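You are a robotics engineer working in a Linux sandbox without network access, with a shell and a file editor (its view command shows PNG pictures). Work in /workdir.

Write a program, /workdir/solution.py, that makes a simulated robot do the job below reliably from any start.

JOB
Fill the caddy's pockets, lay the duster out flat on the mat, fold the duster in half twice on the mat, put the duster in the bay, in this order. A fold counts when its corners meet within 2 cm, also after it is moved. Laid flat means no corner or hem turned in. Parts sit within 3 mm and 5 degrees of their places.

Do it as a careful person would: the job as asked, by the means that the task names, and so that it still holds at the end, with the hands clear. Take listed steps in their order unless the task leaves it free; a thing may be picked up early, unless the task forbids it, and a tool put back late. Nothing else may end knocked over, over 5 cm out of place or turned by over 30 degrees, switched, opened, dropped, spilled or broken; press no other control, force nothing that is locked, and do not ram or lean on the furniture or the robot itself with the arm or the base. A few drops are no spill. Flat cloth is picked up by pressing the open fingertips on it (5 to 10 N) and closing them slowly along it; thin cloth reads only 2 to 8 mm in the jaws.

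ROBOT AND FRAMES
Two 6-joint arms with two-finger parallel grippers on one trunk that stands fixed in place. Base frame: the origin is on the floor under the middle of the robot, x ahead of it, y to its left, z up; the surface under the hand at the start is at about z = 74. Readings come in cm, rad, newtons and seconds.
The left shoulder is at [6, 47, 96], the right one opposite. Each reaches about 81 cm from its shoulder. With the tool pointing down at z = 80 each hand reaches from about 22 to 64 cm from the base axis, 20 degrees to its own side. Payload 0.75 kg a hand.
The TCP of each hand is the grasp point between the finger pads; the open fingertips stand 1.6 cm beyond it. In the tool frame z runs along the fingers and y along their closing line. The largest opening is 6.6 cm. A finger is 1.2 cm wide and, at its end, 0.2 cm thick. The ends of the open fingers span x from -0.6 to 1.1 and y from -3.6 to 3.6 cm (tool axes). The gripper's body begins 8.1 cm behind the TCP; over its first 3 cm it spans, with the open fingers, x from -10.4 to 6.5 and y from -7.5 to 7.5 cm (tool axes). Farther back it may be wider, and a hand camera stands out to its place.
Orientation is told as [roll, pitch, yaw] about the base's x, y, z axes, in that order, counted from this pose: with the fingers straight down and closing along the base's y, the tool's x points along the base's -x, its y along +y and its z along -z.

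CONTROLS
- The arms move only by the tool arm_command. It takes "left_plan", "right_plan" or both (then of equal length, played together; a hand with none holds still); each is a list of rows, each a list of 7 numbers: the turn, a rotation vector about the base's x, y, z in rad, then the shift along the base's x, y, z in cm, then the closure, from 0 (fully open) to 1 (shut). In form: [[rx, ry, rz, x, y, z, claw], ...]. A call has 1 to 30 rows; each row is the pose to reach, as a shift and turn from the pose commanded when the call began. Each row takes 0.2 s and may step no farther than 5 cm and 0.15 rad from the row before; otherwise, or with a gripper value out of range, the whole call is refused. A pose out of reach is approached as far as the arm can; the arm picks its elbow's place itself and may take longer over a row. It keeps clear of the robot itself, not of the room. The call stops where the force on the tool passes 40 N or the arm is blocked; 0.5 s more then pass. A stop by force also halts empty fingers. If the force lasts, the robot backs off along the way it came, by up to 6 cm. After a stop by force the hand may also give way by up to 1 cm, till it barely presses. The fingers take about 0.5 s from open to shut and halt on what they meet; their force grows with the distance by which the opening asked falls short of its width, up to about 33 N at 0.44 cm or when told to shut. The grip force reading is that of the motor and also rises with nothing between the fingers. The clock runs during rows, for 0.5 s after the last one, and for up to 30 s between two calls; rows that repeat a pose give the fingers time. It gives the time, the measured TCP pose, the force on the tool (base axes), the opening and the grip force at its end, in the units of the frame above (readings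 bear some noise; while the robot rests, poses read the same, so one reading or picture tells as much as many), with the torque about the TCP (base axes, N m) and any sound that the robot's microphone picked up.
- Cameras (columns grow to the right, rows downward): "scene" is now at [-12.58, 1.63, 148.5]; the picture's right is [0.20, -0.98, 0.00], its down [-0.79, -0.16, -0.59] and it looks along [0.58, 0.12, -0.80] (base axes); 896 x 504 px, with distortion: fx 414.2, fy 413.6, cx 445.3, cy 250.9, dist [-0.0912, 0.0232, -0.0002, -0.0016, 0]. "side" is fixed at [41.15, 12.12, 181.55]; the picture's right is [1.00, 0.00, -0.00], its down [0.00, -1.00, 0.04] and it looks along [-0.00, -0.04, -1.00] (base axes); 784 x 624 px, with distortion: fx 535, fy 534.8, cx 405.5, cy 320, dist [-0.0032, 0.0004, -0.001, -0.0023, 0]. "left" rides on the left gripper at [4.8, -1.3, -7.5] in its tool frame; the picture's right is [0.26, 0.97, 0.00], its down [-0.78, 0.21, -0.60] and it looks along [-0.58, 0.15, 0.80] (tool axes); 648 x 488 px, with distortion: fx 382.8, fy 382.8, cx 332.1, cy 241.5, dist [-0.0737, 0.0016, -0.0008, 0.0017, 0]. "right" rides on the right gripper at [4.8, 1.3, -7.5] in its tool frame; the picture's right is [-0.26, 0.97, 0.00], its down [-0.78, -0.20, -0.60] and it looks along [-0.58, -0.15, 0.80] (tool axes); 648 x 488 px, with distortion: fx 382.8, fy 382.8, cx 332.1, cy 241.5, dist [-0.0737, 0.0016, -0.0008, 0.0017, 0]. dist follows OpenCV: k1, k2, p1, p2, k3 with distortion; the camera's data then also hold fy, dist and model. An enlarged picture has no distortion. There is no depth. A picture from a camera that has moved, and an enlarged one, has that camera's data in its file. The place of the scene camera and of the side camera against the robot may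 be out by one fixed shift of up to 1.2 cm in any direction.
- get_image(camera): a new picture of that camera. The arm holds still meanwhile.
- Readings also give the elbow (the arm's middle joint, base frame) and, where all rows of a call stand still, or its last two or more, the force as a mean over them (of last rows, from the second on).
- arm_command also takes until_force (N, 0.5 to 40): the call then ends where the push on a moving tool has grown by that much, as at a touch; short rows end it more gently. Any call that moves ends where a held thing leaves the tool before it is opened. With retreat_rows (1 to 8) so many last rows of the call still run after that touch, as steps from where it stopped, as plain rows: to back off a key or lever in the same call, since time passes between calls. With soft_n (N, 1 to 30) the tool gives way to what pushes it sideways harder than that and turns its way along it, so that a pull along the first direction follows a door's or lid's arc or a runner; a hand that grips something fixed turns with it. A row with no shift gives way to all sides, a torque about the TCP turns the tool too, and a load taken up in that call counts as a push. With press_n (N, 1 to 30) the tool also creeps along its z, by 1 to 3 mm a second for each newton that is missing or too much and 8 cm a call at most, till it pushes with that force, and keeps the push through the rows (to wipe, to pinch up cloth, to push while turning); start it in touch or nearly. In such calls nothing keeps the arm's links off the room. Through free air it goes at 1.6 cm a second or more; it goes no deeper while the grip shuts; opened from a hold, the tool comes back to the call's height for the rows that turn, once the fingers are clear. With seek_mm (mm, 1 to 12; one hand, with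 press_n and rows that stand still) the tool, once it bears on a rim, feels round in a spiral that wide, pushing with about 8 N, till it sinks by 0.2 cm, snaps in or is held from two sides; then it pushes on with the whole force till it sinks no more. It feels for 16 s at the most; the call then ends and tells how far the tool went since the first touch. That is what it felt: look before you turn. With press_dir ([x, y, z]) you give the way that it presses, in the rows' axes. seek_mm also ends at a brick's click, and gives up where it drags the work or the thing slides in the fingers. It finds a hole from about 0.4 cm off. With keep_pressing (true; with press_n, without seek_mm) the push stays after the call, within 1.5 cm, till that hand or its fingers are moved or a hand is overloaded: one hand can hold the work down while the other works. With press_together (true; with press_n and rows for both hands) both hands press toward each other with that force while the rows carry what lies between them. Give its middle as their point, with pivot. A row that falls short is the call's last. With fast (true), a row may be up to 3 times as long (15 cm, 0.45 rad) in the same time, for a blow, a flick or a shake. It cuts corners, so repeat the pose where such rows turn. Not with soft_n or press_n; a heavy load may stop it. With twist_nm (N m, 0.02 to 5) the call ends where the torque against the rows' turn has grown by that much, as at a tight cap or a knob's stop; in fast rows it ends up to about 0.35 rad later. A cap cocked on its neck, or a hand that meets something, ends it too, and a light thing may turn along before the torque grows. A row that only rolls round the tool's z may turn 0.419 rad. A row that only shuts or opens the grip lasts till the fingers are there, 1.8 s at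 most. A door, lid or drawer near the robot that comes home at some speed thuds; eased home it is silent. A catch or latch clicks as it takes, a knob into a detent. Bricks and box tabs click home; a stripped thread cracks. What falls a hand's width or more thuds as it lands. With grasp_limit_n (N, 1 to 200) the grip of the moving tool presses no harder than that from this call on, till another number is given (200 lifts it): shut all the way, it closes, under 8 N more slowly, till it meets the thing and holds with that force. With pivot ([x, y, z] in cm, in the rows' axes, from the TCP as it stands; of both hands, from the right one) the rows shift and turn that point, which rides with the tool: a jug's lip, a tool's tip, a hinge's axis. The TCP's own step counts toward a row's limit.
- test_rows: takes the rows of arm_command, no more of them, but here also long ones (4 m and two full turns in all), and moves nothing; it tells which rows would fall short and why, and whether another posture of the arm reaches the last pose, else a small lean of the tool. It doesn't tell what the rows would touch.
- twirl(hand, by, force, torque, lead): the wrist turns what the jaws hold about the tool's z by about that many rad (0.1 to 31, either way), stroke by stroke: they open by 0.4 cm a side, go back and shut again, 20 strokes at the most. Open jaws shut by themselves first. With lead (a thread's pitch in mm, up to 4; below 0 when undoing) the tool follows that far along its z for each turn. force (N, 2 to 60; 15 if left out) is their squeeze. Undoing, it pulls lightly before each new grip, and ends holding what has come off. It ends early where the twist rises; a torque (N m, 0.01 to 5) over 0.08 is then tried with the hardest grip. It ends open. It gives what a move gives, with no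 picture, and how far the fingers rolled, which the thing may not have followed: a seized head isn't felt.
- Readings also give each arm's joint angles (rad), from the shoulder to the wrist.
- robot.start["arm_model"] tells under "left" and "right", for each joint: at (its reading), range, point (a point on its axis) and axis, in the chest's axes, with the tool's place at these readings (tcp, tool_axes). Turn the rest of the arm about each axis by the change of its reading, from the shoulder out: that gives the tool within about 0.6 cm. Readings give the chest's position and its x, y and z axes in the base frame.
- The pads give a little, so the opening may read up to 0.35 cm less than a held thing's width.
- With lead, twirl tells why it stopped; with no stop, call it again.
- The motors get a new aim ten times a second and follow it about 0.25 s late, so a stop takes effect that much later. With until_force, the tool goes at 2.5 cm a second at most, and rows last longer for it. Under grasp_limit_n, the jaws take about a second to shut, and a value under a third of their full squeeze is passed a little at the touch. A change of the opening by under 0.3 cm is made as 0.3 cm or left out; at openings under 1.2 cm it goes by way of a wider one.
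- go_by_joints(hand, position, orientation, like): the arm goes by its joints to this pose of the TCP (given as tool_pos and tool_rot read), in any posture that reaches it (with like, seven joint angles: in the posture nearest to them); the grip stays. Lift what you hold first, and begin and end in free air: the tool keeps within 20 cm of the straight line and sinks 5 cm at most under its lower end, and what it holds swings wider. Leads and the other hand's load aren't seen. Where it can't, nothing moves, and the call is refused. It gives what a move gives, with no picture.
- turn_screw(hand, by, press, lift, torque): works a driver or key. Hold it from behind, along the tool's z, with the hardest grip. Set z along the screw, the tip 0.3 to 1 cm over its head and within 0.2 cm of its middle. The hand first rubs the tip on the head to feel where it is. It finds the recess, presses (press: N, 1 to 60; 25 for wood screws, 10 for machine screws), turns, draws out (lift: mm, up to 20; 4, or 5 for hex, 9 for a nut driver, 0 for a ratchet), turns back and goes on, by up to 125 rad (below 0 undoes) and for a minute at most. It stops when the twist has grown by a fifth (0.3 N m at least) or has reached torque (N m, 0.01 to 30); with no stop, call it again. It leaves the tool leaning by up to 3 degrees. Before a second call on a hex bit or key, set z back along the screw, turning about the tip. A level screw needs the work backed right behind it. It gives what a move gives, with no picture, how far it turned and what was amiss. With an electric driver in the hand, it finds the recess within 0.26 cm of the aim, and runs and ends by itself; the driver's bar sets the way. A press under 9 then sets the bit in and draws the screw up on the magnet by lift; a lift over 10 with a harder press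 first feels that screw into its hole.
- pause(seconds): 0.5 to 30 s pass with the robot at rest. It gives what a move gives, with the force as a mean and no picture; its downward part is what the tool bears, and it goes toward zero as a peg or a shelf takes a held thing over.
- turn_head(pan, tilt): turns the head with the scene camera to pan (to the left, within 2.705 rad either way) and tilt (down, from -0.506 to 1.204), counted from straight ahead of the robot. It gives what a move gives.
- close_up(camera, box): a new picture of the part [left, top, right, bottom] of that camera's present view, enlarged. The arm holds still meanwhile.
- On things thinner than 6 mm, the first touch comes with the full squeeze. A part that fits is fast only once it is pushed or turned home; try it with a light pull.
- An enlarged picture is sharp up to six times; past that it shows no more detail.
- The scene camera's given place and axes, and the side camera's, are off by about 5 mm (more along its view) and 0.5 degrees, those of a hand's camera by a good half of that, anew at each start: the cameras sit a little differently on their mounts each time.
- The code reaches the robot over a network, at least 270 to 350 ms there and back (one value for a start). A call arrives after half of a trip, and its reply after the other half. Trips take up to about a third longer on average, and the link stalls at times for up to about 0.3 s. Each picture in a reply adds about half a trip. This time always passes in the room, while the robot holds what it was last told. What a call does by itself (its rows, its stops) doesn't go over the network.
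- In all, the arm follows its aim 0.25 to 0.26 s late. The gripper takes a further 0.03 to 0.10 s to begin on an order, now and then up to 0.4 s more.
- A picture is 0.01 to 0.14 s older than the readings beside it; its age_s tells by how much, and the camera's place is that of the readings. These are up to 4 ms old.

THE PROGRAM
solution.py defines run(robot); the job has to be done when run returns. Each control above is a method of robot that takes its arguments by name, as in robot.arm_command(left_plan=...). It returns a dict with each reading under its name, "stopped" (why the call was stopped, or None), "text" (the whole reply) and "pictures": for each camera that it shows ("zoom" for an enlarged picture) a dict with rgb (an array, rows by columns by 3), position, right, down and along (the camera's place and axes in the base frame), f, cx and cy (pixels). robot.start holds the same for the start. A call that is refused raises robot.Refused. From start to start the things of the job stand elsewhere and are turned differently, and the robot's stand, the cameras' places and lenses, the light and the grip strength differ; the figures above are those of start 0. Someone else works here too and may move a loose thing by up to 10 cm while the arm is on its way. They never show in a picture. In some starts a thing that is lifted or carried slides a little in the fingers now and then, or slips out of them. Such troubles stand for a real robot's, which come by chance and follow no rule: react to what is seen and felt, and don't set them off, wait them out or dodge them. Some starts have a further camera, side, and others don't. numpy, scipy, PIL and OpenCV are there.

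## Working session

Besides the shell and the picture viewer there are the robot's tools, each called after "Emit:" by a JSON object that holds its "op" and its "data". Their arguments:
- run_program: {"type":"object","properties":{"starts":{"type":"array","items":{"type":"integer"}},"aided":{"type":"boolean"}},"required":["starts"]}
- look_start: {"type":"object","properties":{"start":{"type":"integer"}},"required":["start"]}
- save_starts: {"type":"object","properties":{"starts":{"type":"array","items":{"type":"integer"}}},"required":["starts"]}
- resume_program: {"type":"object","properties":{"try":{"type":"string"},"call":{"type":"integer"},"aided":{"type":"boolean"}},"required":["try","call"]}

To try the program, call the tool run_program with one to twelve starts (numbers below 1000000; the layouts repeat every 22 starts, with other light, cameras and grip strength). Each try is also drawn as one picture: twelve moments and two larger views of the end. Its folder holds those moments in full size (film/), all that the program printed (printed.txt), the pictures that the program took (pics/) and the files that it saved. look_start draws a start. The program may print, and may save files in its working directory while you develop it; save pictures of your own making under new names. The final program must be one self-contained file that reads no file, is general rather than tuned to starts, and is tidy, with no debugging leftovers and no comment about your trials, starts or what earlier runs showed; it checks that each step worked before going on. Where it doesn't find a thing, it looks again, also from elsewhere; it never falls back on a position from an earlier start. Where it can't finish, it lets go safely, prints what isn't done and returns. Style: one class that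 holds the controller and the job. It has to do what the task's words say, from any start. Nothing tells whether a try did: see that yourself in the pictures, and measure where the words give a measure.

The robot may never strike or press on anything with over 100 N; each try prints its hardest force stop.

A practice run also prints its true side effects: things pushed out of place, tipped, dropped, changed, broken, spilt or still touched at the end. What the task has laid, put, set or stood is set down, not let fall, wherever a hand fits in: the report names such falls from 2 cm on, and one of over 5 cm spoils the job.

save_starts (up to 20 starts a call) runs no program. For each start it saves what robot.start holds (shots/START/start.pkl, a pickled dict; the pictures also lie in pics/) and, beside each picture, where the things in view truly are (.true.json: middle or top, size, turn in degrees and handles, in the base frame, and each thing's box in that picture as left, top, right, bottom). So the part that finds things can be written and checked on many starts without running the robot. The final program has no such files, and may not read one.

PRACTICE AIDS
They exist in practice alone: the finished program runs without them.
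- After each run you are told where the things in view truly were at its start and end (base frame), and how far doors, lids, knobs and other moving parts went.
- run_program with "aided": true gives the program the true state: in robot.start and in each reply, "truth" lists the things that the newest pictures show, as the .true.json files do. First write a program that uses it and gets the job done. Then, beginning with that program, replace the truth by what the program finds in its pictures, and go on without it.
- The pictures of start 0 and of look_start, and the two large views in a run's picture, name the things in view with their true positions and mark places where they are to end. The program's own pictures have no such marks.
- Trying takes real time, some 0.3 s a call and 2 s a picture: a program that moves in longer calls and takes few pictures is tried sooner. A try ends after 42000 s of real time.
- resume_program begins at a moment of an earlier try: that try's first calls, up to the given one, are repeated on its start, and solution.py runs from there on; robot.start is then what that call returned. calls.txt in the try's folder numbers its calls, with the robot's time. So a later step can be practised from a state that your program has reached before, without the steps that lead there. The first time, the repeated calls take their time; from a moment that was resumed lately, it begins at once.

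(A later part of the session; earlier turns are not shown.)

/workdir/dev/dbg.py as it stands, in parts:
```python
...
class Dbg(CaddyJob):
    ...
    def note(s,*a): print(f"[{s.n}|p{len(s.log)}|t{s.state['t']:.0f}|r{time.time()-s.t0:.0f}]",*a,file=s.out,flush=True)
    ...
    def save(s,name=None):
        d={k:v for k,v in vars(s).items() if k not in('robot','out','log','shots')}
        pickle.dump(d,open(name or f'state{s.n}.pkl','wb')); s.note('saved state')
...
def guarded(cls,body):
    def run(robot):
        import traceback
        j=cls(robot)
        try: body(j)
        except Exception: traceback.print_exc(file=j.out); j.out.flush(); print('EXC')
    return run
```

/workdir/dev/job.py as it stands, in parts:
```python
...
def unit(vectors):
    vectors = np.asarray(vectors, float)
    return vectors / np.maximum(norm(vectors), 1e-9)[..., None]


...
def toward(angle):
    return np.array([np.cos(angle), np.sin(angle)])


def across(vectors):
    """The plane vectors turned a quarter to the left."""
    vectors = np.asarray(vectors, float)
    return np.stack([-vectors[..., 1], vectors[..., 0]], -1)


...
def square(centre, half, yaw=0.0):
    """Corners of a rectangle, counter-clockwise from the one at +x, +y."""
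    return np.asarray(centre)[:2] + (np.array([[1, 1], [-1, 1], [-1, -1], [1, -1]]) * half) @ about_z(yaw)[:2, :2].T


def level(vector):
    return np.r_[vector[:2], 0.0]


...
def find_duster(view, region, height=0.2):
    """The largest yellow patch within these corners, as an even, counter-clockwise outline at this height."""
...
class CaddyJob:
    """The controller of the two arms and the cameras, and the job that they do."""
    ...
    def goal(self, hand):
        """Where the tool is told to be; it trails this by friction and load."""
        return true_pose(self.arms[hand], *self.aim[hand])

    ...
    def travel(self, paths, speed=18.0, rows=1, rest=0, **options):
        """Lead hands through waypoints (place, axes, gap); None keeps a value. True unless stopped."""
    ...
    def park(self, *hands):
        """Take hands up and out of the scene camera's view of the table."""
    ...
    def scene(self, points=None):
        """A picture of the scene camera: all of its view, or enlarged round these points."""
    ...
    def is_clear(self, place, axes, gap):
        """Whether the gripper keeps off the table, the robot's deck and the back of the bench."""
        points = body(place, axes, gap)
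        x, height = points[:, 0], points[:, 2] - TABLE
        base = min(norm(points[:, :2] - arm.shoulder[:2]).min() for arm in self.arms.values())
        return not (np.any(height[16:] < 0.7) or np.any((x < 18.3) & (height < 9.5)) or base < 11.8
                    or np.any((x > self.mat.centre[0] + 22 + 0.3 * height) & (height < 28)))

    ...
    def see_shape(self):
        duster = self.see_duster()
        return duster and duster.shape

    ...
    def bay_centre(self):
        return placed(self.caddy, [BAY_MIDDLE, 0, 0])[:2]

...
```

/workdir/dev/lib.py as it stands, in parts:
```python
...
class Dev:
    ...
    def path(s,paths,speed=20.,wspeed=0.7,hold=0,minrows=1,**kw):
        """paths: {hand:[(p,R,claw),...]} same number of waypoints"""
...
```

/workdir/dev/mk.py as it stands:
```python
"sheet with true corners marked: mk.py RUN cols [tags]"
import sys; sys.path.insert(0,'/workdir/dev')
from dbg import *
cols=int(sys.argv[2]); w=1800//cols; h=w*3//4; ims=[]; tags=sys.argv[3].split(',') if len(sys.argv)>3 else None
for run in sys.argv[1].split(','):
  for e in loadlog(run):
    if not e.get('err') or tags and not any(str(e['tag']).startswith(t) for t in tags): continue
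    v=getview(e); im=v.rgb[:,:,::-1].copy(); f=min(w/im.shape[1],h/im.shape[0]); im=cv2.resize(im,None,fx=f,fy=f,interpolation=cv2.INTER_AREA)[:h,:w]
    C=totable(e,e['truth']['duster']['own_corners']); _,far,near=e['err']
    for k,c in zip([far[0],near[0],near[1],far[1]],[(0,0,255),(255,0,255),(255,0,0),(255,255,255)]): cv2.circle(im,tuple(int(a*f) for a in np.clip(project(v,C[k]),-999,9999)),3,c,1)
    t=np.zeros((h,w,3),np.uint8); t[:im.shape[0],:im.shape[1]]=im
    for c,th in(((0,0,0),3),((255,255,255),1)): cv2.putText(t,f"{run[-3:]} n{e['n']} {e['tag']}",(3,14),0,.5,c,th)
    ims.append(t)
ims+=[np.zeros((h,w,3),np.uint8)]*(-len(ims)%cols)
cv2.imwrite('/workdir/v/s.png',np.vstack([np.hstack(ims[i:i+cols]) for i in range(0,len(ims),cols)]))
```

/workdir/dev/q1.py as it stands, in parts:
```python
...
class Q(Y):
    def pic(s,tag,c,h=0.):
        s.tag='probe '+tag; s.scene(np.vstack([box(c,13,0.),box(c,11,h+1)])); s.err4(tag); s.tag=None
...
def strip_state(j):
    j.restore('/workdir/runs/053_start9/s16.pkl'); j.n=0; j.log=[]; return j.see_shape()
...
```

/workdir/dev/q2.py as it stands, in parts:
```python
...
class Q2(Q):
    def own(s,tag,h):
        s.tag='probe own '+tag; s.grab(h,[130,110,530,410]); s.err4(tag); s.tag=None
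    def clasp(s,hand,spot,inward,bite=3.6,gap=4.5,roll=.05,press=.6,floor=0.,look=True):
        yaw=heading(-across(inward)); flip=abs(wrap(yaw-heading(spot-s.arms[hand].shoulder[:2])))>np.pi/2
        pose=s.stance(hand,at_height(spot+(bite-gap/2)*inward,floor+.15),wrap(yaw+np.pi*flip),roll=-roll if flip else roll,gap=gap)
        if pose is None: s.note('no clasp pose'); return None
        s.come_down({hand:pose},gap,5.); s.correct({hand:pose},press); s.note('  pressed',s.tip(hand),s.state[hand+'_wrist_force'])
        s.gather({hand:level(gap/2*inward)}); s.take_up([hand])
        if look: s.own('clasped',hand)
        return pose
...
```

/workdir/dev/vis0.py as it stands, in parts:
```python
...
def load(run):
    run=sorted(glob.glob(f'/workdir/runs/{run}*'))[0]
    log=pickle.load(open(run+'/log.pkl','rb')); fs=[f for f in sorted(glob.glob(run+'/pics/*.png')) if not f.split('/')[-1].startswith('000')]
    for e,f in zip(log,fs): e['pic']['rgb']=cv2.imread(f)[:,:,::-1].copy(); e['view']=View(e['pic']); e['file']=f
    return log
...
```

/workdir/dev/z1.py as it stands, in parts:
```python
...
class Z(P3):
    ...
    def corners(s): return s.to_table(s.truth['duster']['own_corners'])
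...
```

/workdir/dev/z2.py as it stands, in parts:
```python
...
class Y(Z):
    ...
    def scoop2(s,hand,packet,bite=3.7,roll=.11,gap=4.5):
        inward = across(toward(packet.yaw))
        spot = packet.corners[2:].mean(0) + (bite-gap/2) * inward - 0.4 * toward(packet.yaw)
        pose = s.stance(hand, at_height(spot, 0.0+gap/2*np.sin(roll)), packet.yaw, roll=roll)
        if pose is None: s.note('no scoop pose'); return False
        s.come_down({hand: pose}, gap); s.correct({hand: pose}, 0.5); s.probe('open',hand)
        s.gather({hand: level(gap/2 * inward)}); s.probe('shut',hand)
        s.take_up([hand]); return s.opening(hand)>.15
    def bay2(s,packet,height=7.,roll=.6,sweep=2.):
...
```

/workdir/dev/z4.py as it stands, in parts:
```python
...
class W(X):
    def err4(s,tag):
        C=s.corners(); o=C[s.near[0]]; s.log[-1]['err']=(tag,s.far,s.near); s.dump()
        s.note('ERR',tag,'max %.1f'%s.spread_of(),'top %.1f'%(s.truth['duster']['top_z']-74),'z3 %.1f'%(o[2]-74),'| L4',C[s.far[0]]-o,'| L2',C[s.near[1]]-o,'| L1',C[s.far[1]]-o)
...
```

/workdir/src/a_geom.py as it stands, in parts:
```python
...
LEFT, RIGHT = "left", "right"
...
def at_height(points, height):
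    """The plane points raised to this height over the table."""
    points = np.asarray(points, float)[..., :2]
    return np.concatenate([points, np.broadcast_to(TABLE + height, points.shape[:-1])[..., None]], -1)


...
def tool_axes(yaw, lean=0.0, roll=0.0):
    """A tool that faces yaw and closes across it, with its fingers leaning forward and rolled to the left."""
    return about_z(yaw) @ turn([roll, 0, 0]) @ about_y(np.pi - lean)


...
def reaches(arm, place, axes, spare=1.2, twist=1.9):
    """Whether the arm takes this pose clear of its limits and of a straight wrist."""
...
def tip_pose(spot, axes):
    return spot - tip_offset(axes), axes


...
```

View /workdir/v/s.png

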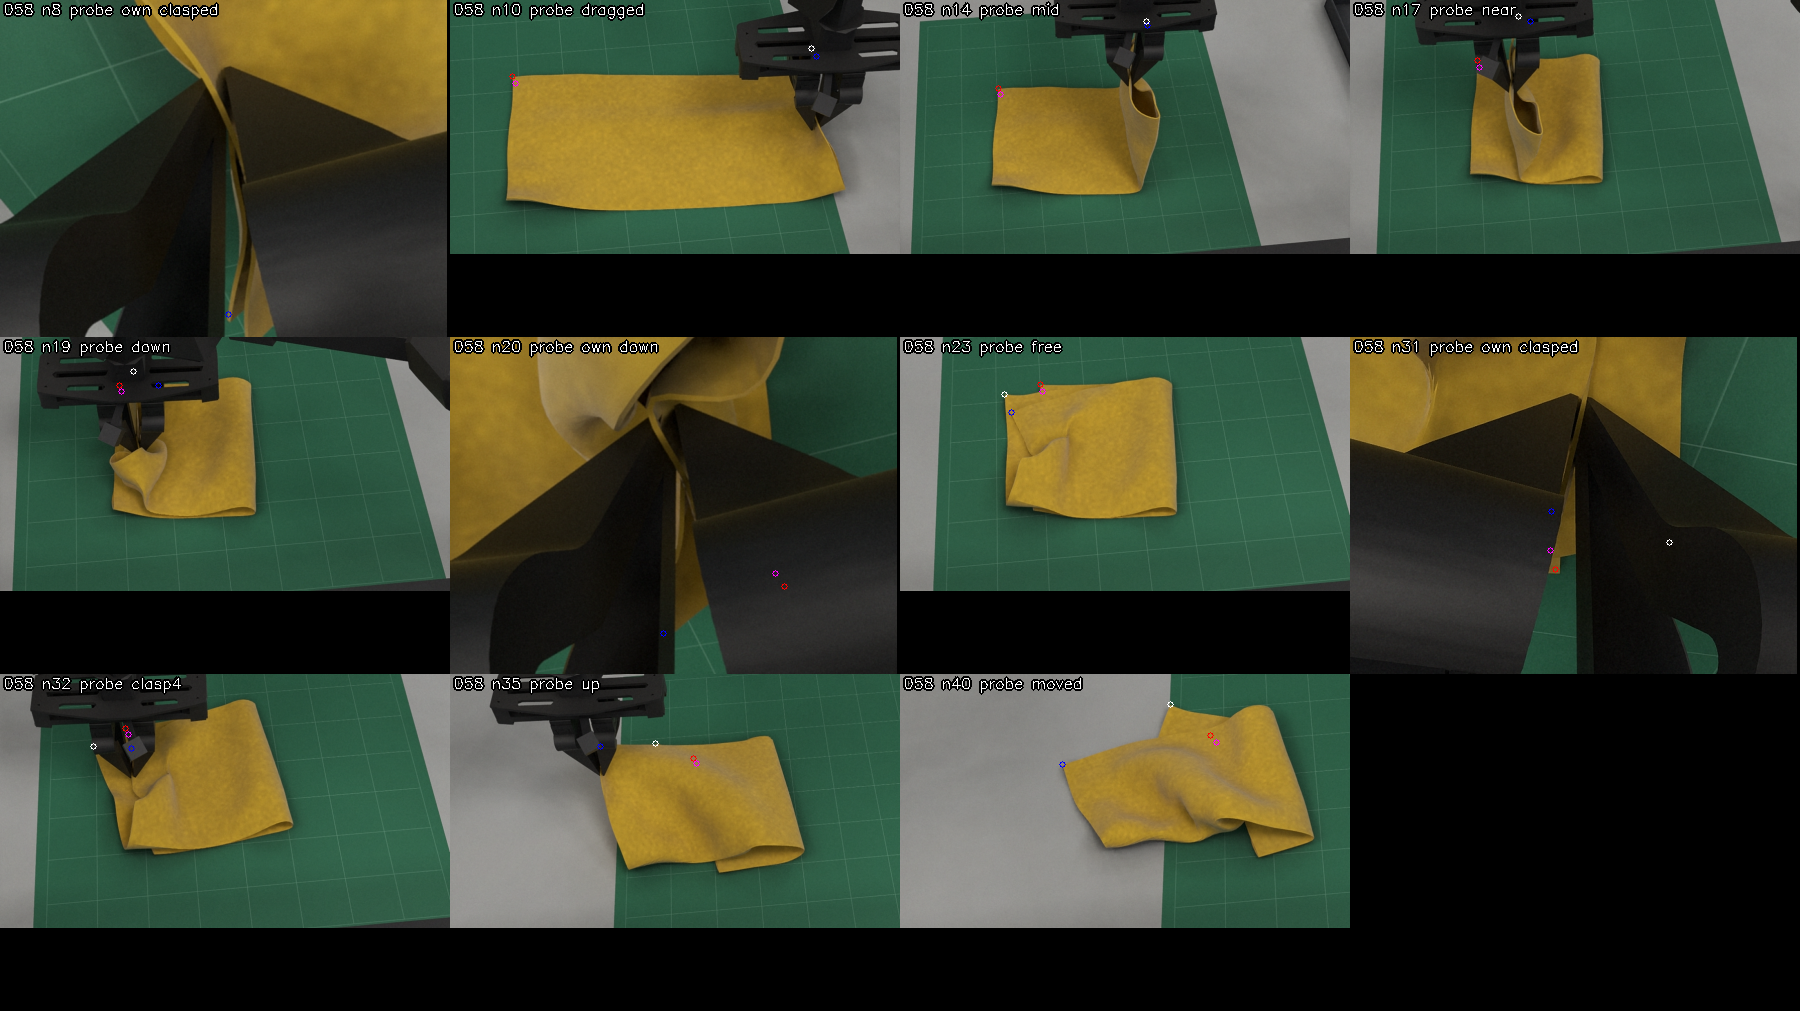

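```bash
cd /workdir; grep -n "def tool_axes" -A12 src/a_geom.py; grep -n "def tip_pose" -B8 -A10 src/a_geom.py; grep -n "def body" -A16 src/a_geom.py;  grep -n "def reaches" -A12 src/a_geom.py; cat /tmp/t3.py; cat dev/pa.py
```

```text
94:def tool_axes(yaw, lean=0.0, roll=0.0):
95-    """A tool that faces yaw and closes across it, with its fingers leaning forward and rolled to the left."""
96-    return about_z(yaw) @ turn([roll, 0, 0]) @ about_y(np.pi - lean)
97-
98-
99-# ---------------------------------------------------------------- kinematics
100-
101-def arm_shape(model, chest, side):
102-    """Link lengths of an arm, with room for the errors that the calibration finds."""
103-    point, tcp = np.array(model["point"]), np.array(model["tcp"])
104-    upper = point[3] - point[1]
105-    slope = np.arctan2(upper[:2] @ toward(-side * model["at"][0]), upper[2])
106-    return Bag(side=side, shoulder=point[1] + chest, upper=norm(upper), crank=slope - model["at"][1],
198-    return place + hull_of(gap) @ axes.T
199-
200-
201-def tip_offset(axes):
202-    """From the TCP to the point midway between the fingertips' lowest edges."""
203-    return axes @ (TIP + [0.6 * np.clip(-axes[2, 0] / 0.2, -1, 1), 0, 0])
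204-
205-
206:def tip_pose(spot, axes):
207-    return spot - tip_offset(axes), axes
208-
209-
210-# ---------------------------------------------------------------- cameras
211-
212-def view_of(picture):
213-    u, _, vt = np.linalg.svd(np.stack([picture["right"], picture["down"], picture["along"]], 1))
214-    return Bag(rgb=picture["rgb"], axes=u @ vt, place=np.array(picture["position"], float),
215-               focal=np.array([picture["f"], picture.get("fy", picture["f"])], float),
216-               centre=np.array([picture["cx"], picture["cy"]], float),
197:def body(place, axes, gap):
198-    return place + hull_of(gap) @ axes.T
199-
200-
201-def tip_offset(axes):
202-    """From the TCP to the point midway between the fingertips' lowest edges."""
203-    return axes @ (TIP + [0.6 * np.clip(-axes[2, 0] / 0.2, -1, 1), 0, 0])
204-
205-
206-def tip_pose(spot, axes):
207-    return spot - tip_offset(axes), axes
208-
209-
210-# ---------------------------------------------------------------- cameras
211-
212-def view_of(picture):
213-    u, _, vt = np.linalg.svd(np.stack([picture["right"], picture["down"], picture["along"]], 1))
144:def reaches(arm, place, axes, spare=1.2, twist=1.9):
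145-    """Whether the arm takes this pose clear of its limits and of a straight wrist."""
146-    place = place - arm.errors[6:9]
147-    if norm(place - arm.hand * axes[:, 2] - arm.shoulder) > arm.upper + arm.fore - spare:
148-        return False
149-    q = inverse(arm, place, axes) - arm.errors[:6]
150-    inside = np.all(q > arm.limits[:, 0] + 0.12) and np.all(q < arm.limits[:, 1] - [0.12, 0.06, 0.12, 0.12, 0.12, 0.12])
151-    return bool(inside and q[4] > 0.25 and abs(q[3]) < twist)
152-
153-
154-def rows_between(arms, starts, ends, stride, twist, least):
155-    """Even steps from one (place, axes, gap) of each hand to another, none longer than given.
156-
import sys; sys.path.insert(0,'/workdir/dev')
from fake import *
from z4 import *
for n,flat,strip,packet in((9,227,242,404),):
    j,r,E=fake(W,n,f'052_start{n}',[flat]); D=[k for k,e in E.items() if e['tag']=='duster']; near=lambda k:E[min(D,key=lambda a:abs(a-k))]
    st=pickle.load(open(f'/workdir/runs/052_start{n}/s{flat}.pkl','rb')); j.caddy,j.found=st['caddy'],st['found']; config(j,n); j.bias1=.45
    d=j.see_duster(); j.fold_lengthwise(j.first_fold_pinches(d.shape)); r.pics=[near(strip)]; sh=j.see_shape(); j.err1('fold1')
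    j.fold2(sh); r.pics=[near(packet)]; p=j.see_shape(); j.err4('fold2')
    j.restraddle(R_); j.hang_in_bay()
    print(n,''.join(l.split(']',1)[1][:150].rstrip()+'\n' for l in open('log.txt') if not any(w in l for w in('ERR','  at ','saved','quad','LOOK','down','width','pair'))))
from cl3 import *
TN=dict(zip([p.name for p in PARTS],['small screw pot','spare push switch','spare lock relay','fuse case','pocket torch','pocket line tester','lens cleaner bottle']))
class P3(D3):
    def tr(s,p):
        t=s.truth.get(TN[p.name]); return t and f"true {s.to_table(t['centre'])[:2]} foot {t['foot_top_z'][0]-74:.1f} yaw {t['yaw']} tilt {t['tilt']}"
    def survey(s):
        s.tag='survey'; ok=super().survey(); s.log[-1]['found']=dict(s.found); s.log[-1]['caddy']=s.caddy; s.dump(); s.save(f's{s.n}.pkl')
        s.note('SURVEY',''.join('S' if s.is_seated(p) else '-' if p.name not in s.found else 'u' if s.found[p.name][1][2,2]>.9 else 'F' for p in PARTS),s.caddy and s.caddy[0][:2])
        for p in PARTS:
            t=s.truth.get(TN[p.name])
            if t and (p.name not in s.found or t['tilt']>3 or norm(placed(s.found[p.name],p.height/2*UP)-s.to_table(t['centre']))>.3): s.note('   !!',p.name,s.found.get(p.name,[0])[0],s.tr(p))
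        return ok
    def move_part(s,pl):
        s.note('MOVE',pl.part.name,pl.hand,'seat' if pl.rim else 'aside',f'cost {pl.cost:.1f} lean {np.degrees(np.arcsin(-pl.grip[1][2,0])):.0f} w {pl.width}',s.found[pl.part.name][0][:2],pl.target[0][:2]); s.tag='pick '+pl.part.name; super().move_part(pl)
    def pick(s,pl):
        h=super().pick(pl); s.note('  picked',h,pl.held and pl.held[0]-undone(pl.grip)[0],s.opening(pl.hand),s.tr(pl.part)); s.tag='put '+pl.part.name; return h
    def check_hold(s,pl,v):
        held=pl.held; h=super().check_hold(pl,v); s.log[-1].update(held=held,held2=pl.held,caddy=s.caddy,hand=pl.hand); s.dump(); return h
    def put(s,pl,*a):
        ok=super().put(pl,*a); s.note('  put',ok,s.opening(pl.hand)); return ok
    def recognise(s,v,h):
        old=set(s.found); super().recognise(v,h)
        if s.log[-1]['cam']!='scene': s.note('  handlook',set(s.found)-old)
```

```bash
cd /workdir; cat > /tmp/r1.py <<'EOF'
import sys; sys.path.insert(0,'/workdir/dev')
from dbg import *
d=pickle.load(open('/workdir/runs/053_start9/s16.pkl','rb'))
j=CaddyJob.__new__(CaddyJob); vars(j).update(d)
print(j.mat.centre, j.arms[RIGHT].hand)
def maxroll(h,spot,ht,lean,sign=-1):
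    ok=[r for r in np.arange(-1.3,1.31,.05) if (lambda P: reaches(j.arms[h],*P) and j.is_clear(*P,1.5))(tip_pose(at_height(spot,ht),tool_axes(0,lean,r)))]
    return '%5.2f..%5.2f'%(min(ok),max(ok)) if ok else '     --     '
for h,ys in((RIGHT,(-35,-30,-25,-18,-12,-8,-4,0,4)),(LEFT,(-14,-10,-6,-2,2,10,15,20,25))):
  for x in(33,36,40):
    for lean in(0,.3,.55):
        print(h[0],x,lean,*(maxroll(h,[x,y],2.5,lean) for y in ys))
  print(ys)
EOF
python3 /tmp/r1.py; sed -n 180,198p src/a_geom.py
```

```text
[39.68 -6.  ] 19.972385936587546
r 33 0 -1.05.. 1.05 -1.05.. 1.05 -1.05.. 1.05 -1.05.. 1.05 -0.80.. 1.05 -0.60.. 1.05 -0.40.. 1.00 -0.25.. 1.00 -0.05.. 1.00
r 33 0.3 -1.00.. 1.00 -1.00.. 1.00 -1.00.. 0.10 -1.00.. 0.20 -0.90.. 0.30 -0.75.. 0.35 -0.55.. 0.40 -0.35.. 0.45 -0.15.. 0.50
r 33 0.55 -0.90..-0.10 -0.90.. 0.05 -0.90.. 0.15 -0.90.. 0.25 -0.90.. 0.35 -0.85.. 0.40 -0.65.. 0.45 -0.45.. 0.50 -0.25.. 0.60
r 36 0 -1.05.. 1.05 -1.05.. 1.05 -1.05.. 1.05 -0.95.. 1.05 -0.70.. 1.05 -0.50.. 1.05 -0.35.. 1.05 -0.15.. 1.05  0.05.. 1.05
r 36 0.3 -1.00.. 1.00 -1.00.. 1.00 -1.00.. 0.60 -1.00.. 0.25 -0.85.. 0.30 -0.65.. 0.35 -0.50.. 0.40 -0.30.. 0.45 -0.10.. 0.55
r 36 0.55 -0.90..-0.05 -0.90.. 0.05 -0.90.. 0.15 -0.90.. 0.25 -0.90.. 0.35 -0.80.. 0.40 -0.60.. 0.50 -0.40.. 0.55 -0.20.. 0.60
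r 40 0 -1.05.. 1.05 -1.05.. 1.05 -1.05.. 1.05 -0.85.. 1.05 -0.60.. 1.05 -0.40.. 1.05 -0.20.. 1.05  0.00.. 1.05  0.15.. 1.05
r 40 0.3 -1.00.. 1.00 -1.00.. 1.00 -1.00.. 1.00 -1.00.. 0.70 -0.75.. 0.65 -0.55.. 0.70 -0.40.. 0.45 -0.20.. 0.50  0.00.. 0.60
r 40 0.55 -0.90..-0.05 -0.90.. 0.05 -0.90.. 0.15 -0.90.. 0.20 -0.90.. 0.30 -0.75.. 0.35 -0.50.. 0.40 -0.30.. 0.50 -0.10.. 0.55
(-35, -30, -25, -18, -12, -8, -4, 0, 4)
l 33 0 -1.05..-0.40 -1.00..-0.20 -0.95..-0.05 -0.95.. 0.15 -0.90.. 0.35 -0.95.. 0.70 -1.05.. 0.95 -1.05.. 1.05 -1.05.. 1.05
l 33 0.3 -0.65..-0.30 -0.55..-0.10 -0.50.. 0.10 -0.45.. 0.30 -0.40.. 0.45 -0.25.. 0.85 -0.20.. 1.00 -0.15.. 1.00 -0.10.. 1.00
l 33 0.55 -0.75..-0.25 -0.70..-0.05 -0.60.. 0.15 -0.55.. 0.35 -0.50.. 0.55 -0.40.. 0.90 -0.30.. 0.90 -0.20.. 0.90 -0.15.. 0.90
l 36 0 -1.05..-0.50 -1.05..-0.30 -1.05..-0.10 -1.00.. 0.10 -1.00.. 0.25 -1.05.. 0.65 -1.05.. 0.85 -1.05.. 1.05 -1.05.. 1.05
l 36 0.3 -0.65..-0.35 -0.60..-0.15 -0.55.. 0.05 -0.45.. 0.20 -0.40.. 0.40 -0.30.. 0.80 -0.25.. 1.00 -0.15.. 1.00 -0.10.. 1.00
l 36 0.55 -0.75..-0.30 -0.70..-0.10 -0.65.. 0.10 -0.55.. 0.30 -0.50.. 0.50 -0.40.. 0.90 -0.30.. 0.90 -0.20.. 0.90 -0.15.. 0.90
l 40 0 -1.05..-0.70 -1.05..-0.45 -1.05..-0.25 -1.05..-0.05 -1.05.. 0.15 -1.05.. 0.50 -1.05.. 0.75 -1.05.. 0.95 -1.05.. 1.05
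l 40 0.3 -0.70..-0.50 -0.65..-0.25 -0.55..-0.05 -0.50.. 0.15 -0.45.. 0.30 -0.35.. 0.70 -0.60.. 0.90 -0.60.. 1.00 -0.75.. 1.00
l 40 0.55 -0.70..-0.40 -0.60..-0.20 -0.55.. 0.05 -0.50.. 0.25 -0.40.. 0.45 -0.30.. 0.85 -0.25.. 0.90 -0.15.. 0.90 -0.10.. 0.90
(-14, -10, -6, -2, 2, 10, 15, 20, 25)


@lru_cache(None)
def hull_of(gap):
    """Points on the gripper's outside in the tool frame; the first eight are the finger ends."""
    points = []
    for z in (1.65, 0.8, *np.arange(0.0, -7.1, -1.0)):
        half, thick = min(0.6 + 0.27 * (1.7 - z), 2.4), min(0.25 + 0.52 * (1.7 - z), 4.0)
        points += [[0.3 + x, side * (gap / 2 + y), z] for x in np.linspace(-half, half, 2 if z > 0 else 4)
                   for side in (-1, 1) for y in np.linspace(0, thick, 2 if z > -2 else 3)]
    blocks = [((-2, -0.5, 1, 2.5), np.linspace(-7.5, 7.5, 11), (-8, -11)),
              ((3.7, 5.1, 6.5), np.linspace(-2.7, 2.7, 5), (-5.6, -7.1, -8.6)),
              (np.linspace(-12, -3.5, 7), np.linspace(-3, 3, 5), (-8, -11.5, -15)),
              ((-4, 0, 4), (-4, 0, 4), (-15, -20, -23))]
    return np.array(points + [[x, y, z] for xs, ys, zs in blocks for x in xs for y in ys for z in zs], float)


def body(place, axes, gap):
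    return place + hull_of(gap) @ axes.T
```

```bash
cd /workdir; cat > dev/q4.py <<'EOF'
from q2 import *
class Q4(Q2):
    def rolled(s,hand,spot,height,yaw,roll):
        for r in sorted(np.arange(-1.05,1.06,.05),key=lambda r:abs(r-roll)):
            pose=tip_pose(at_height(spot,height),tool_axes(yaw,0.,r))
            if reaches(s.arms[hand],*pose) and s.is_clear(*pose,1.5): return pose
    def lead(s,hand,yaw,points,speed=12):
        for spot,height,roll in points:
            place,axes=s.rolled(hand,spot,height,yaw,roll)
            s.travel({hand:[(place+(s.goal(hand)[0]-s.pose(hand)[0])*UP,axes)]},speed=speed)
        s.note('  led',s.tip(hand),s.pose(hand)[1][:,2],'FL',s.corners()[s.far[0]])
    def left_end(s,centre,yaw):
        s.tag='leftend'; d=find_duster(s.scene(box(centre,14,0.)),square(centre,[12,10],yaw)); s.err4('leftend'); s.tag=None
        s.note('  left end',d.shape.corners[:2],d.shape.sides); return d.shape
    def slip_out(s,hand,gap=1.6,run=4.):
        place,axes=s.goal(hand); way=unit(level(-axes[:,2]))
        s.travel({hand:[(None,None,gap),(),(place+run*way+1.*UP,),(place+1.5*run*way+7*UP,)]},speed=9); s.park(hand)
    def flip(s,h,sh,left_y,bite=2.4,deep=7.4,top=11.5,low=2.3,roll=1.0,short=2.2):
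        u=toward(sh.yaw); v=across(u); s.note('strip',sh.corners,'FL',s.corners()[s.far[0]])
        s.clasp(h,sh.corners[3]-deep*u,v,bite=bite,gap=3.5,look=False); s.pic('clasped',sh.centre-7*v)
        d=max(sh.corners[0][1]-left_y,0); a=s.tip(h)[:2]-d*v
        s.lead(h,sh.yaw,[(a+.7*d*v,2.,0.),(a,2.,-.5)])
        e=s.left_end(sh.centre+(7-d)*v,sh.yaw); b=e.corners[0]-deep*u-short*v; m=(a+b)/2
        P=[(a+p*(b-a),top*np.sqrt(1-(2*p-1)**2),-r*roll) for p,r in((.08,.5),(.25,.5),(.5,.6),(.75,.85),(.92,1.))]
        s.lead(h,sh.yaw,P); s.pic('near',m+5*v,4.); s.lead(h,sh.yaw,[(b,low,-roll)],9); s.pic('down',m+5*v); s.own('down',h)
        s.slip_out(h); s.pic('free',m+7*v)
def main(j):
    sh=strip_state(j); j.flip(R_,sh,-9.6); j.save('pk.pkl')
    p=j.see_shape(); j.note('packet',p.corners,p.sides)
    if j.scoop2(R_,p): j.bay2(p); j.pic('bay',j.bay_centre())
EOF
cat > solution.py <<'EOF'
import sys; sys.path.insert(0,'/workdir/dev')
from q4 import *
run=guarded(Q4,main)
EOF
```

```text
(no output)
```

Emit:
{"op": "resume_program", "data": {"try": "053_start9", "call": 243, "aided": true}}

```text
start 9: the program ran to its end; ended at 574 s after 42 calls; force stops 0; side effects: none; picture: runs/059_start9/film.png
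truly, at the start (base frame, cm): lens cleaner bottle middle [56.5, -36.7, 78.8], turned 165.0 degrees; pocket line tester middle [27.2, -33.4, 77.4], turned 69.0 degrees; pocket torch middle [35.5, -31.1, 77.8], turned 45.0 degrees; fuse case middle [42.3, -34.2, 75.8], turned 6.0 degrees; spare lock relay middle [41.6, -25.8, 75.9], turned 62.0 degrees; spare push switch middle [48.1, -28.5, 75.8], turned -164.0 degrees; small screw pot middle [50.2, -36.2, 76.0], turned -158.0 degrees; duster middle [39.4, 13.9, 75.5], its own corners [[44.1, 20.2, 74.1], [40.2, 14.9, 74.1], [29.0, 5.1, 74.1], [29.5, 14.5, 74.1]], 28% lying open; mat top [39.6, -6.0, 74.0], turned -90.0 degrees; bay top [45.6, -52.5, 74.4], turned -90.0 degrees; service caddy middle [38.8, -52.5, 75.2], turned -90.0 degrees; leaflet middle [74.3, -35.7, 87.3], turned -87.0 degrees
truly, at the end (base frame, cm): lens cleaner bottle middle [32.6, -45.7, 79.2], turned 164.0 degrees; pocket line tester middle [32.7, -52.5, 77.8], turned 89.0 degrees; pocket torch middle [32.6, -59.4, 78.2], turned 43.0 degrees; fuse case middle [26.0, -45.1, 76.2], turned -90.0 degrees; spare lock relay middle [26.0, -50.4, 76.3], turned 90.0 degrees; spare push switch middle [26.1, -54.9, 76.2], turned 46.0 degrees; small screw pot middle [26.0, -59.9, 76.4], turned 171.0 degrees; duster middle [43.9, -51.9, 75.0], its own corners [[50.0, -44.7, 74.5], [50.2, -44.8, 74.9], [47.4, -42.2, 76.4], [50.9, -46.0, 74.6]], 28% lying open; mat top [39.6, -6.0, 74.0], turned -90.0 degrees; bay top [45.7, -52.5, 74.4], turned -90.0 degrees; service caddy middle [38.8, -52.5, 75.2], turned -90.0 degrees
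```

```bash
cd /workdir; cat runs/059*/log.txt; python3 dev/mk.py 059 4
```

```text
[1|p1|t506|r2] LOOK 0.51 at [-2.4   2.59] [15.05 29.79 15.01 29.38] -3 [0.49 1.22 0.42 0.1 ] 1.12 0.03 true 0.51 top 1.8 [29.1, 0.4, 29.2, 0.9, 28.9, 29.4]
[1|p1|t506|r2] strip [[ 45.61  10.97]
 [ 30.58  11.77]
 [ 28.92 -17.98]
 [ 43.92 -18.36]] FL [45.23 10.88 74.2 ]
[4|p1|t514|r12]   at r e=[0.18 0.31 0.11] lean=-1 F=1.8
[5|p1|t515|r15]   pressed [ 36.8  -16.99  73.94] [-0.8, -0.6, 10.4]
[7|p1|t519|r37]   up r [ 36.47 -15.94  74.95] o=0.21 g=32.4
[8|p2|t519|r39] ERR clasped max 28.8 top 3.8 | inL [-0.7  0.4  0. ] | inR [ -2.8  -27.59   1.8 ] | outR [ -4.4  -27.98   3.2 ]
[10|p2|t523|r58]   led [ 35.13 -36.54  77.01] [-0.01 -0.48 -0.88] FL [ 40.66 -10.41  74.1 ]
[11|p3|t523|r61] ERR leftend max 26.8 top 6.4 | inL [-0.8  0.4  0. ] | inR [  0.91 -25.9    4.9 ] | outR [ -0.29 -25.5    6.3 ]
[11|p3|t523|r61]   left end [[ 40.67  -9.82]
 [ 26.38 -11.06]] [14.34 15.81 15.17 17.91]
[16|p3|t530|r98]   led [ 32.97 -14.18  80.18] [-0.03 -0.79 -0.61] FL [ 40.76 -11.01  74.1 ]
[17|p4|t530|r100] ERR near max 7.3 top 9.2 | inL [-0.8  0.5  0. ] | inR [-1.5  -0.39  6.2 ] | outR [-2.6   0.81  6.8 ]
[18|p4|t532|r107]   led [ 32.98 -12.17  76.58] [-0.03 -0.7  -0.71] FL [ 40.76 -10.91  74.1 ]
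[19|p5|t532|r109] ERR down max 5.6 top 5.1 | inL [-0.8  0.4  0. ] | inR [-2.09  2.01  1.8 ] | outR [-3.29  3.41  2.9 ]
[20|p6|t532|r112] ERR down max 5.6 top 5.1 | inL [-0.8  0.4  0. ] | inR [-2.09  2.01  1.8 ] | outR [-3.29  3.41  2.9 ]
[23|p7|t544|r154] ERR free max 6.5 top 3.3 | inL [-0.8  0.5  0. ] | inR [-1.49  2.21  0.1 ] | outR [-3.98  5.11  0.5 ]
[24|p8|t544|r156] LOOK 0.28 at [-6.13 -9.86] [12.76 15.41 17.1  18.96] 4 [2.43 0.57 1.27 0.35] 2.42 0.43 true 0.28 top 3.3 [1.8, 3.8, 6.5, 0.9, 5.6, 2.7]
[24|p8|t544|r156] packet [[ 39.31  -5.17]
 [ 27.2   -9.2 ]
 [ 25.34 -24.49]
 [ 42.42 -23.87]] [12.76 15.41 17.1  18.96]
[27|p8|t552|r170]   at r e=[-0.33 -0.08  0.01] lean=-1 F=1.2
[29|p9|t553|r178] ERR open max 6.6 top 3.2 | inL [-0.8  0.5  0. ] | inR [-1.39  2.2   0.  ] | outR [-3.98  5.21  0.5 ]
[29|p9|t553|r178]      tip [ 33.18 -22.78  74.1 ] o 4.54 top corner-tip [ 7.58 11.88  0.  ]
[31|p10|t556|r195] ERR shut max 6.6 top 3.4 | inL [-0.7  0.6  0. ] | inR [-0.69  2.2   0.1 ] | outR [-3.48  5.61  0.5 ]
[31|p10|t556|r195]      tip [ 33.89 -20.65  74.09] o 0.5 top corner-tip [8.17 9.24 0.01]
[32|p10|t558|r204]   up r [ 33.06 -20.64  75.67] o=0.29 g=32.2
[34|p11|t561|r220] ERR dragged max 6.6 top 7.6 | inL [-1.   0.7  0. ] | inR [-0.79  1.7   0.  ] | outR [-4.28  5.01  0.5 ]
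[34|p11|t561|r220]      tip [ 43.86 -32.6   79.7 ] o 0.29 top corner-tip [ 6.06  9.26 -5.6 ]
[38|p11|t568|r268]   laid right [ 44.18 -57.13  75.9 ] [-0.    0.57 -0.83] 0.29
[39|p12|t568|r271] ERR downbay max 5.5 top 3.7 | inL [-0.9  1.4 -0.1] | inR [-0.7  1.1  0.5] | outR [-3.49  3.91  1.8 ]
[39|p12|t568|r271]      tip [ 44.18 -57.13  75.9 ] o 0.29 top corner-tip [ 6.65 10.99 -1.3 ]
[42|p13|t574|r290] ERR bay max 5.5 top 3.3 | inL [-0.9  1.3 -0.1] | inR [-0.7  1.2  0.3] | outR [-3.49  3.81  1.8 ]
```

View /workdir/v/s.png

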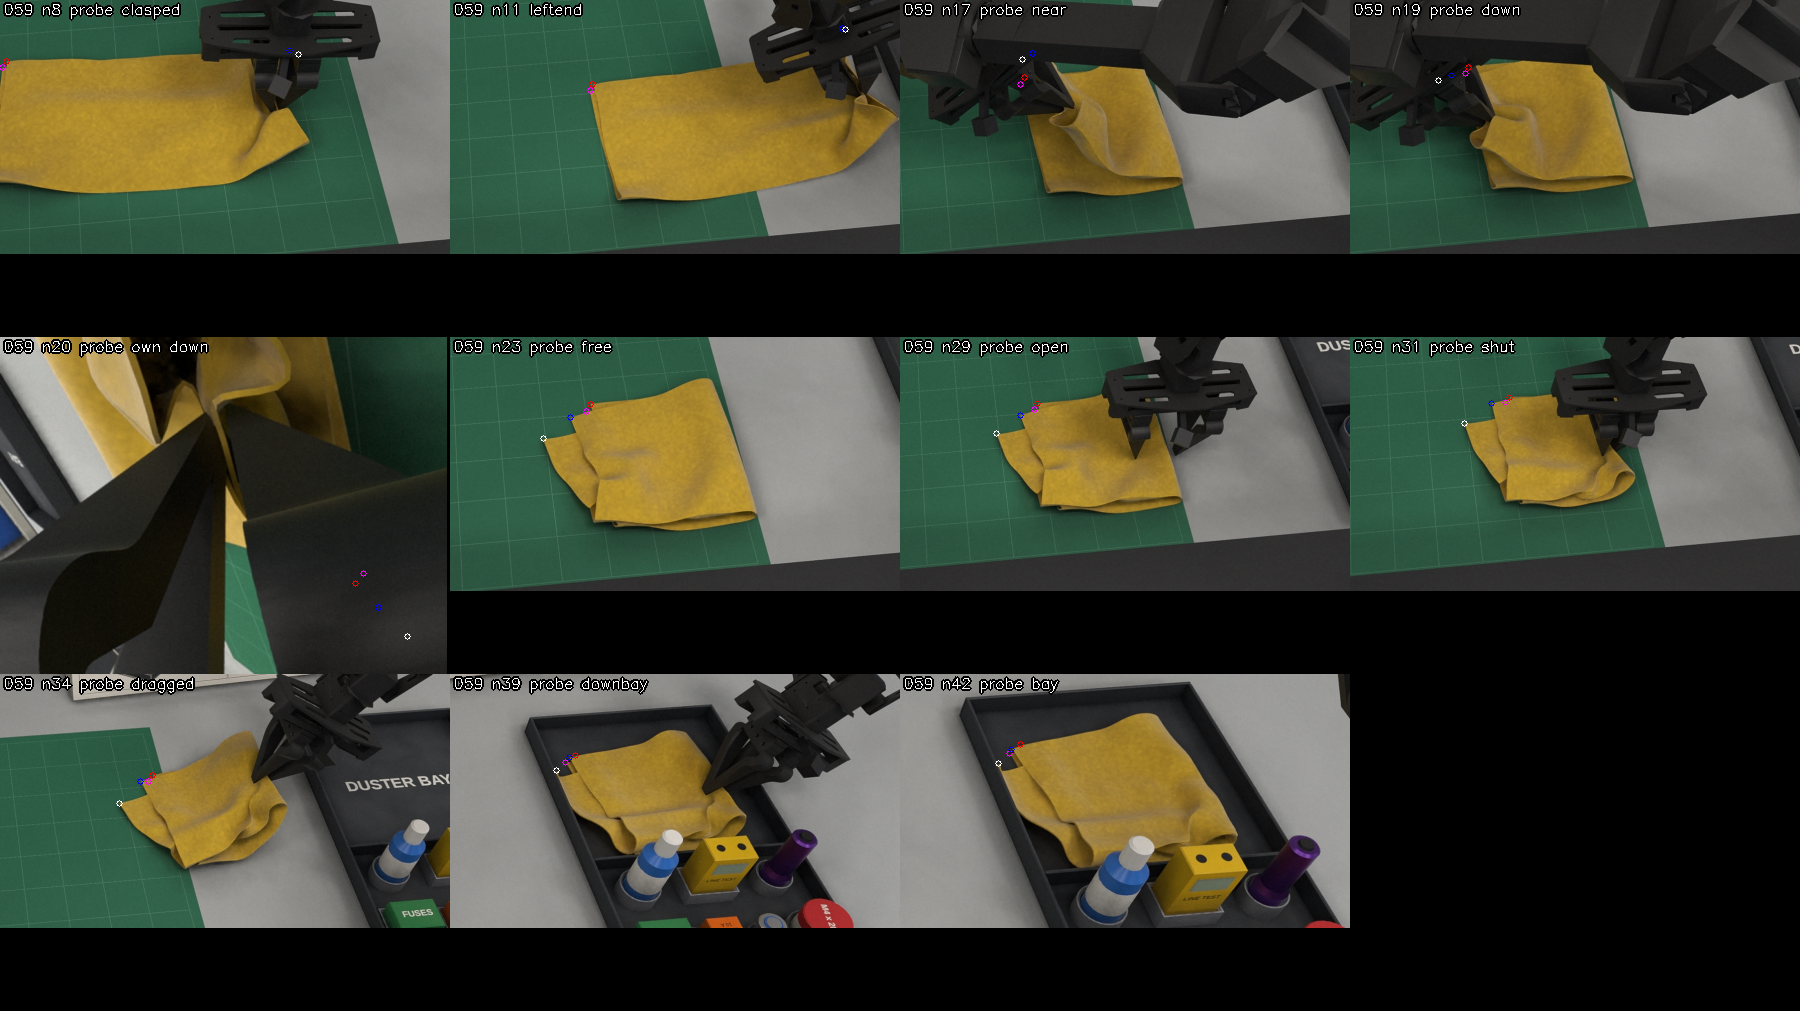

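```bash
cd /workdir; for r in 053 054 055 056 057; do echo == $r; grep -h "ERR" runs/${r}*/log.txt | cut -c1-170; done
```

```text
== 053
[16|p2|t506|r206] ERR fold1 [-0.8 -0.3 -0.1] [-0.3 -0.2 -0.1] top 1.8
[33|p5|t556|r473] ERR hang2 max 5.3 top 17.3 | inL [ 0.39 -1.8  -1.2 ] | inR [-2.71 -3.29 -3.2 ] | outR [-0.01 -3.8  -1.6 ]
[36|p6|t560|r503] ERR touch2 max 5.4 top 10.7 | inL [ 0.1  0.4 -0.2] | inR [-5.   -1.38 -0.2 ] | outR [-0.6 -0.8  0. ]
[39|p7|t563|r531] ERR down2 max 5.5 top 5.1 | inL [-0.1  0.5 -0.2] | inR [-5.01 -1.98 -0.5 ] | outR [-0.5 -0.9 -0.5]
[42|p8|t570|r555] ERR fold2 max 5.6 top 3.9 | inL [ 0.   0.4 -0.2] | inR [-4.91 -2.18 -0.4 ] | outR [-0.5 -1.1 -0.4]
[57|p15|t598|r631] ERR open max 5.6 top 2.6 | inL [ 0.   0.4 -0.2] | inR [-4.91 -2.38 -0.4 ] | outR [-0.4 -1.1 -0.4]
[59|p16|t601|r656] ERR shut max 5.5 top 2.5 | inL [-0.2  0.6 -0.2] | inR [-4.51 -2.88 -0.3 ] | outR [-0.4 -1.  -0.3]
[62|p17|t606|r697] ERR dragged max 5.6 top 7.2 | inL [-0.2  0.7 -0.2] | inR [-5.01 -2.18 -0.2 ] | outR [-0.6 -1.  -0.2]
[67|p18|t614|r767] ERR downbay max 4.8 top 4.1 | inL [-0.59  1.7   0.8 ] | inR [-2.99  3.31  1.9 ] | outR [-1.   0.1 -0.6]
[70|p19|t620|r788] ERR bay max 4.8 top 4.0 | inL [-0.59  1.7   0.8 ] | inR [-2.99  3.31  1.9 ] | outR [-1.   0.1 -0.6]
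== 054
[16|p2|t502|r177] ERR fold1 [-1.2 -0.3  0. ] [-0.4  0.  -0.1] top 2.1
[31|p3|t547|r398] ERR hang2 max 4.2 top 21.1 z4 5.6 | L3 [-3.1   1.01 -1.5 ] | L2 [-0.79  2.8   0.  ] | L1 [-1.39  3.9  -0.4 ]
[38|p4|t560|r440] ERR fold2 max 3.1 top 2.4 z4 0.3 | L3 [-2.4  -1.29  0.5 ] | L2 [-0.4  0.7  0. ] | L1 [-0.4  0.9 -0.2]
[43|p5|t569|r455] ERR open max 3.0 top 2.4 z4 0.4 | L3 [-2.4  -1.29  0.6 ] | L2 [-0.3  0.7 -0.2] | L1 [-0.4  0.8 -0.3]
[45|p6|t572|r468] ERR shut max 2.7 top 2.4 z4 1.3 | L3 [-2.6   0.31  0.8 ] | L2 [-0.9  0.2 -1.2] | L1 [-1.   0.4 -1.3]
[48|p7|t576|r482] ERR lifted max 6.4 top 6.2 z4 5.4 | L3 [-2.4   0.31  0.8 ] | L2 [-0.2 -1.1 -5. ] | L1 [-0.3 -0.7 -5.2]
[50|p8|t578|r491] ERR down max 4.8 top 3.6 z4 3.0 | L3 [-2.5   0.21  0.6 ] | L2 [ 0.6  1.2 -2.5] | L1 [ 0.61  1.6  -2.8 ]
[53|p9|t584|r505] ERR edge max 4.5 top 2.8 z4 0.2 | L3 [-1.7  -0.99 -0.1 ] | L2 [0.81 2.5  0.2 ] | L1 [0.81 2.8  0.  ]
[58|p10|t592|r518] ERR open max 4.5 top 2.8 z4 0.2 | L3 [-1.7  -0.99 -0.1 ] | L2 [0.81 2.5  0.2 ] | L1 [0.81 2.8  0.  ]
[60|p11|t595|r532] ERR shut max 4.1 top 2.8 z4 1.1 | L3 [-0.61 -2.   -1.  ] | L2 [ 2.5   0.59 -0.8 ] | L1 [ 2.4   0.79 -1.  ]
[63|p12|t598|r547] ERR lifted max 6.0 top 5.4 z4 5.4 | L3 [-0.01 -2.6  -5.  ] | L2 [ 2.8   0.49 -5.2 ] | L1 [ 2.8   0.79 -5.3 ]
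[65|p13|t600|r556] ERR down max 4.8 top 3.6 z4 3.6 | L3 [-0.6 -1.  -3.4] | L2 [ 2.21  1.99 -3.4 ] | L1 [ 2.21  2.39 -3.5 ]
[68|p14|t607|r568] ERR corner max 4.4 top 2.8 z4 0.3 | L3 [-1.8  -0.29 -0.2 ] | L2 [ 1.01  2.8  -0.1 ] | L1 [ 1.01  3.1  -0.2 ]
== 055
[17|p2|t509|r164] ERR fold1 [ 0.31  3.9  -0.5 ] [-0.91 -1.5  -0.1 ] top 2.6
[25|p3|t532|r302] ERR crimped max 28.5 top 3.8 z3 0.1 | L4 [ 0.49 -3.9   0.4 ] | L2 [ -1.3 -28.5   0. ] | L1 [ -0.19 -27.3    0.1 ]
[32|p4|t550|r375] ERR crimped max 24.0 top 4.8 z3 0.1 | L4 [ 0.49 -3.5   0.5 ] | L2 [ -1.38 -24.     0.  ] | L1 [ -0.08 -22.8    0.1 ]
[39|p5|t564|r442] ERR hang2 max 6.0 top 20.6 z3 6.4 | L4 [-3.1   1.31  0.7 ] | L2 [-1.7  -0.49 -0.7 ] | L1 [ 1.09 -2.9   0.2 ]
[44|p6|t571|r491] ERR down2 max 4.3 top 5.9 z3 0.1 | L4 [-2.9   0.31  0.3 ] | L2 [-1.5   0.11  0.  ] | L1 [ 0.59 -2.1   0.  ]
[47|p7|t577|r511] ERR fold2 max 4.3 top 4.7 z3 0.1 | L4 [-2.9   0.41  0.3 ] | L2 [-1.5   0.11  0.  ] | L1 [ 0.59 -2.1   0.  ]
[51|p8|t584|r530] ERR open max 4.4 top 4.6 z3 0.1 | L4 [-2.9   0.41  0.3 ] | L2 [-1.5   0.21  0.1 ] | L1 [ 0.69 -2.1   0.  ]
[53|p9|t587|r549] ERR shut max 5.3 top 4.1 z3 0.1 | L4 [-2.8   0.31  0.1 ] | L2 [-1.5  -0.19  0.  ] | L1 [ 1.39 -2.9   0.  ]
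[57|p10|t598|r614] ERR hangb max 5.5 top 20.4 z3 5.3 | L4 [-1.7   1.11  0.4 ] | L2 [-1.1 -0.2 -0.3] | L1 [ 1.79 -3.11  1.2 ]
[62|p11|t605|r666] ERR downb max 5.4 top 4.2 z3 0.5 | L4 [-2.    0.41  0.3 ] | L2 [-1.3 -0.3  0. ] | L1 [ 1.59 -3.61  0.1 ]
[66|p12|t612|r695] ERR bay max 5.6 top 4.5 z3 0.5 | L4 [-1.9   0.41  0.3 ] | L2 [-1.3 -0.3  0. ] | L1 [ 1.69 -3.91  0.  ]
== 056
[10|p2|t532|r157] ERR hang max 3.4 top 22.3 | inL [ 0.5 -0.8 -0.9] | inR [-1.71 -1.99 -1.1 ] | outR [-1.31 -3.1   0.2 ]
[15|p3|t540|r207] ERR p0.0 d4.0 r0.6 l0.0  max 3.5 top 3.5 | inL [-0.2  0.2 -0.6] | inR [-3.1  -1.39 -0.4 ] | outR [-2.21 -2.69 -0.6 ]
[21|p4|t551|r276] ERR p-0.4 d4.0 r0.6 l0.0  max 6.1 top 3.4 | inL [-1.2 -0.2 -0.4] | inR [-2.81 -2.19  0.2 ] | outR [-2.72 -5.39 -0.4 ]
[27|p5|t563|r351] ERR p0.4 d4.0 r0.6 l0.0  max 5.7 top 4.2 | inL [-0.9  0.6 -0.2] | inR [-3.3  -0.29  0.6 ] | outR [-4.21 -3.79 -0.2 ]
[33|p6|t574|r426] ERR p0.0 d8 r0.3 l0.0  max 6.2 top 4.2 | inL [-0.9  0.4  0. ] | inR [-3.91 -2.59  0.  ] | outR [-3.62 -4.99  0.  ]
[37|p8|t585|r470] ERR free max 6.3 top 3.9 | inL [-0.9  0.4  0. ] | inR [-4.01 -2.79  0.  ] | outR [-3.72 -5.09  0.  ]
== 057
[9|p2|t526|r126] ERR clasped max 27.3 top 4.9 | inL [-0.7 -0.1 -0.1] | inR [ -3.39 -27.09   1.6 ] | outR [ -2.99 -26.19   4.7 ]
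[11|p3|t529|r155] ERR dragged max 27.7 top 6.0 | inL [-0.7  0.1 -0.1] | inR [ -4.19 -27.19   2.8 ] | outR [ -3.89 -26.09   5.8 ]
[15|p4|t533|r198] ERR high mid max 22.1 top 15.8 | inL [-0.8  0.1 -0.1] | inR [ -3.76 -16.29  12.8 ] | outR [ -3.45 -15.29  15.6 ]
[19|p5|t538|r247] ERR high max 6.6 top 5.6 | inL [-0.8  0.  -0.1] | inR [-3.32 -5.29  2.1 ] | outR [-2.51 -3.69  4.8 ]
[25|p6|t547|r336] ERR back max 27.7 top 5.6 | inL [-0.7  0.2  0. ] | inR [ -4.19 -27.19   2.7 ] | outR [ -3.49 -25.49   5.5 ]
[28|p7|t550|r362] ERR low mid max 17.7 top 7.8 | inL [-0.7  0.2  0. ] | inR [ -4.06 -16.59   4.6 ] | outR [ -2.65 -15.29   7.5 ]
[31|p8|t554|r379] ERR low max 6.3 top 5.1 | inL [-0.7  0.1  0. ] | inR [-3.52 -4.89  1.9 ] | outR [-2.01 -3.39  4.7 ]
[34|p9|t561|r396] ERR free max 5.4 top 4.1 | inL [-0.7  0.1  0. ] | inR [-2.51 -3.29  3.5 ] | outR [-0.7  1.   1.8]
```

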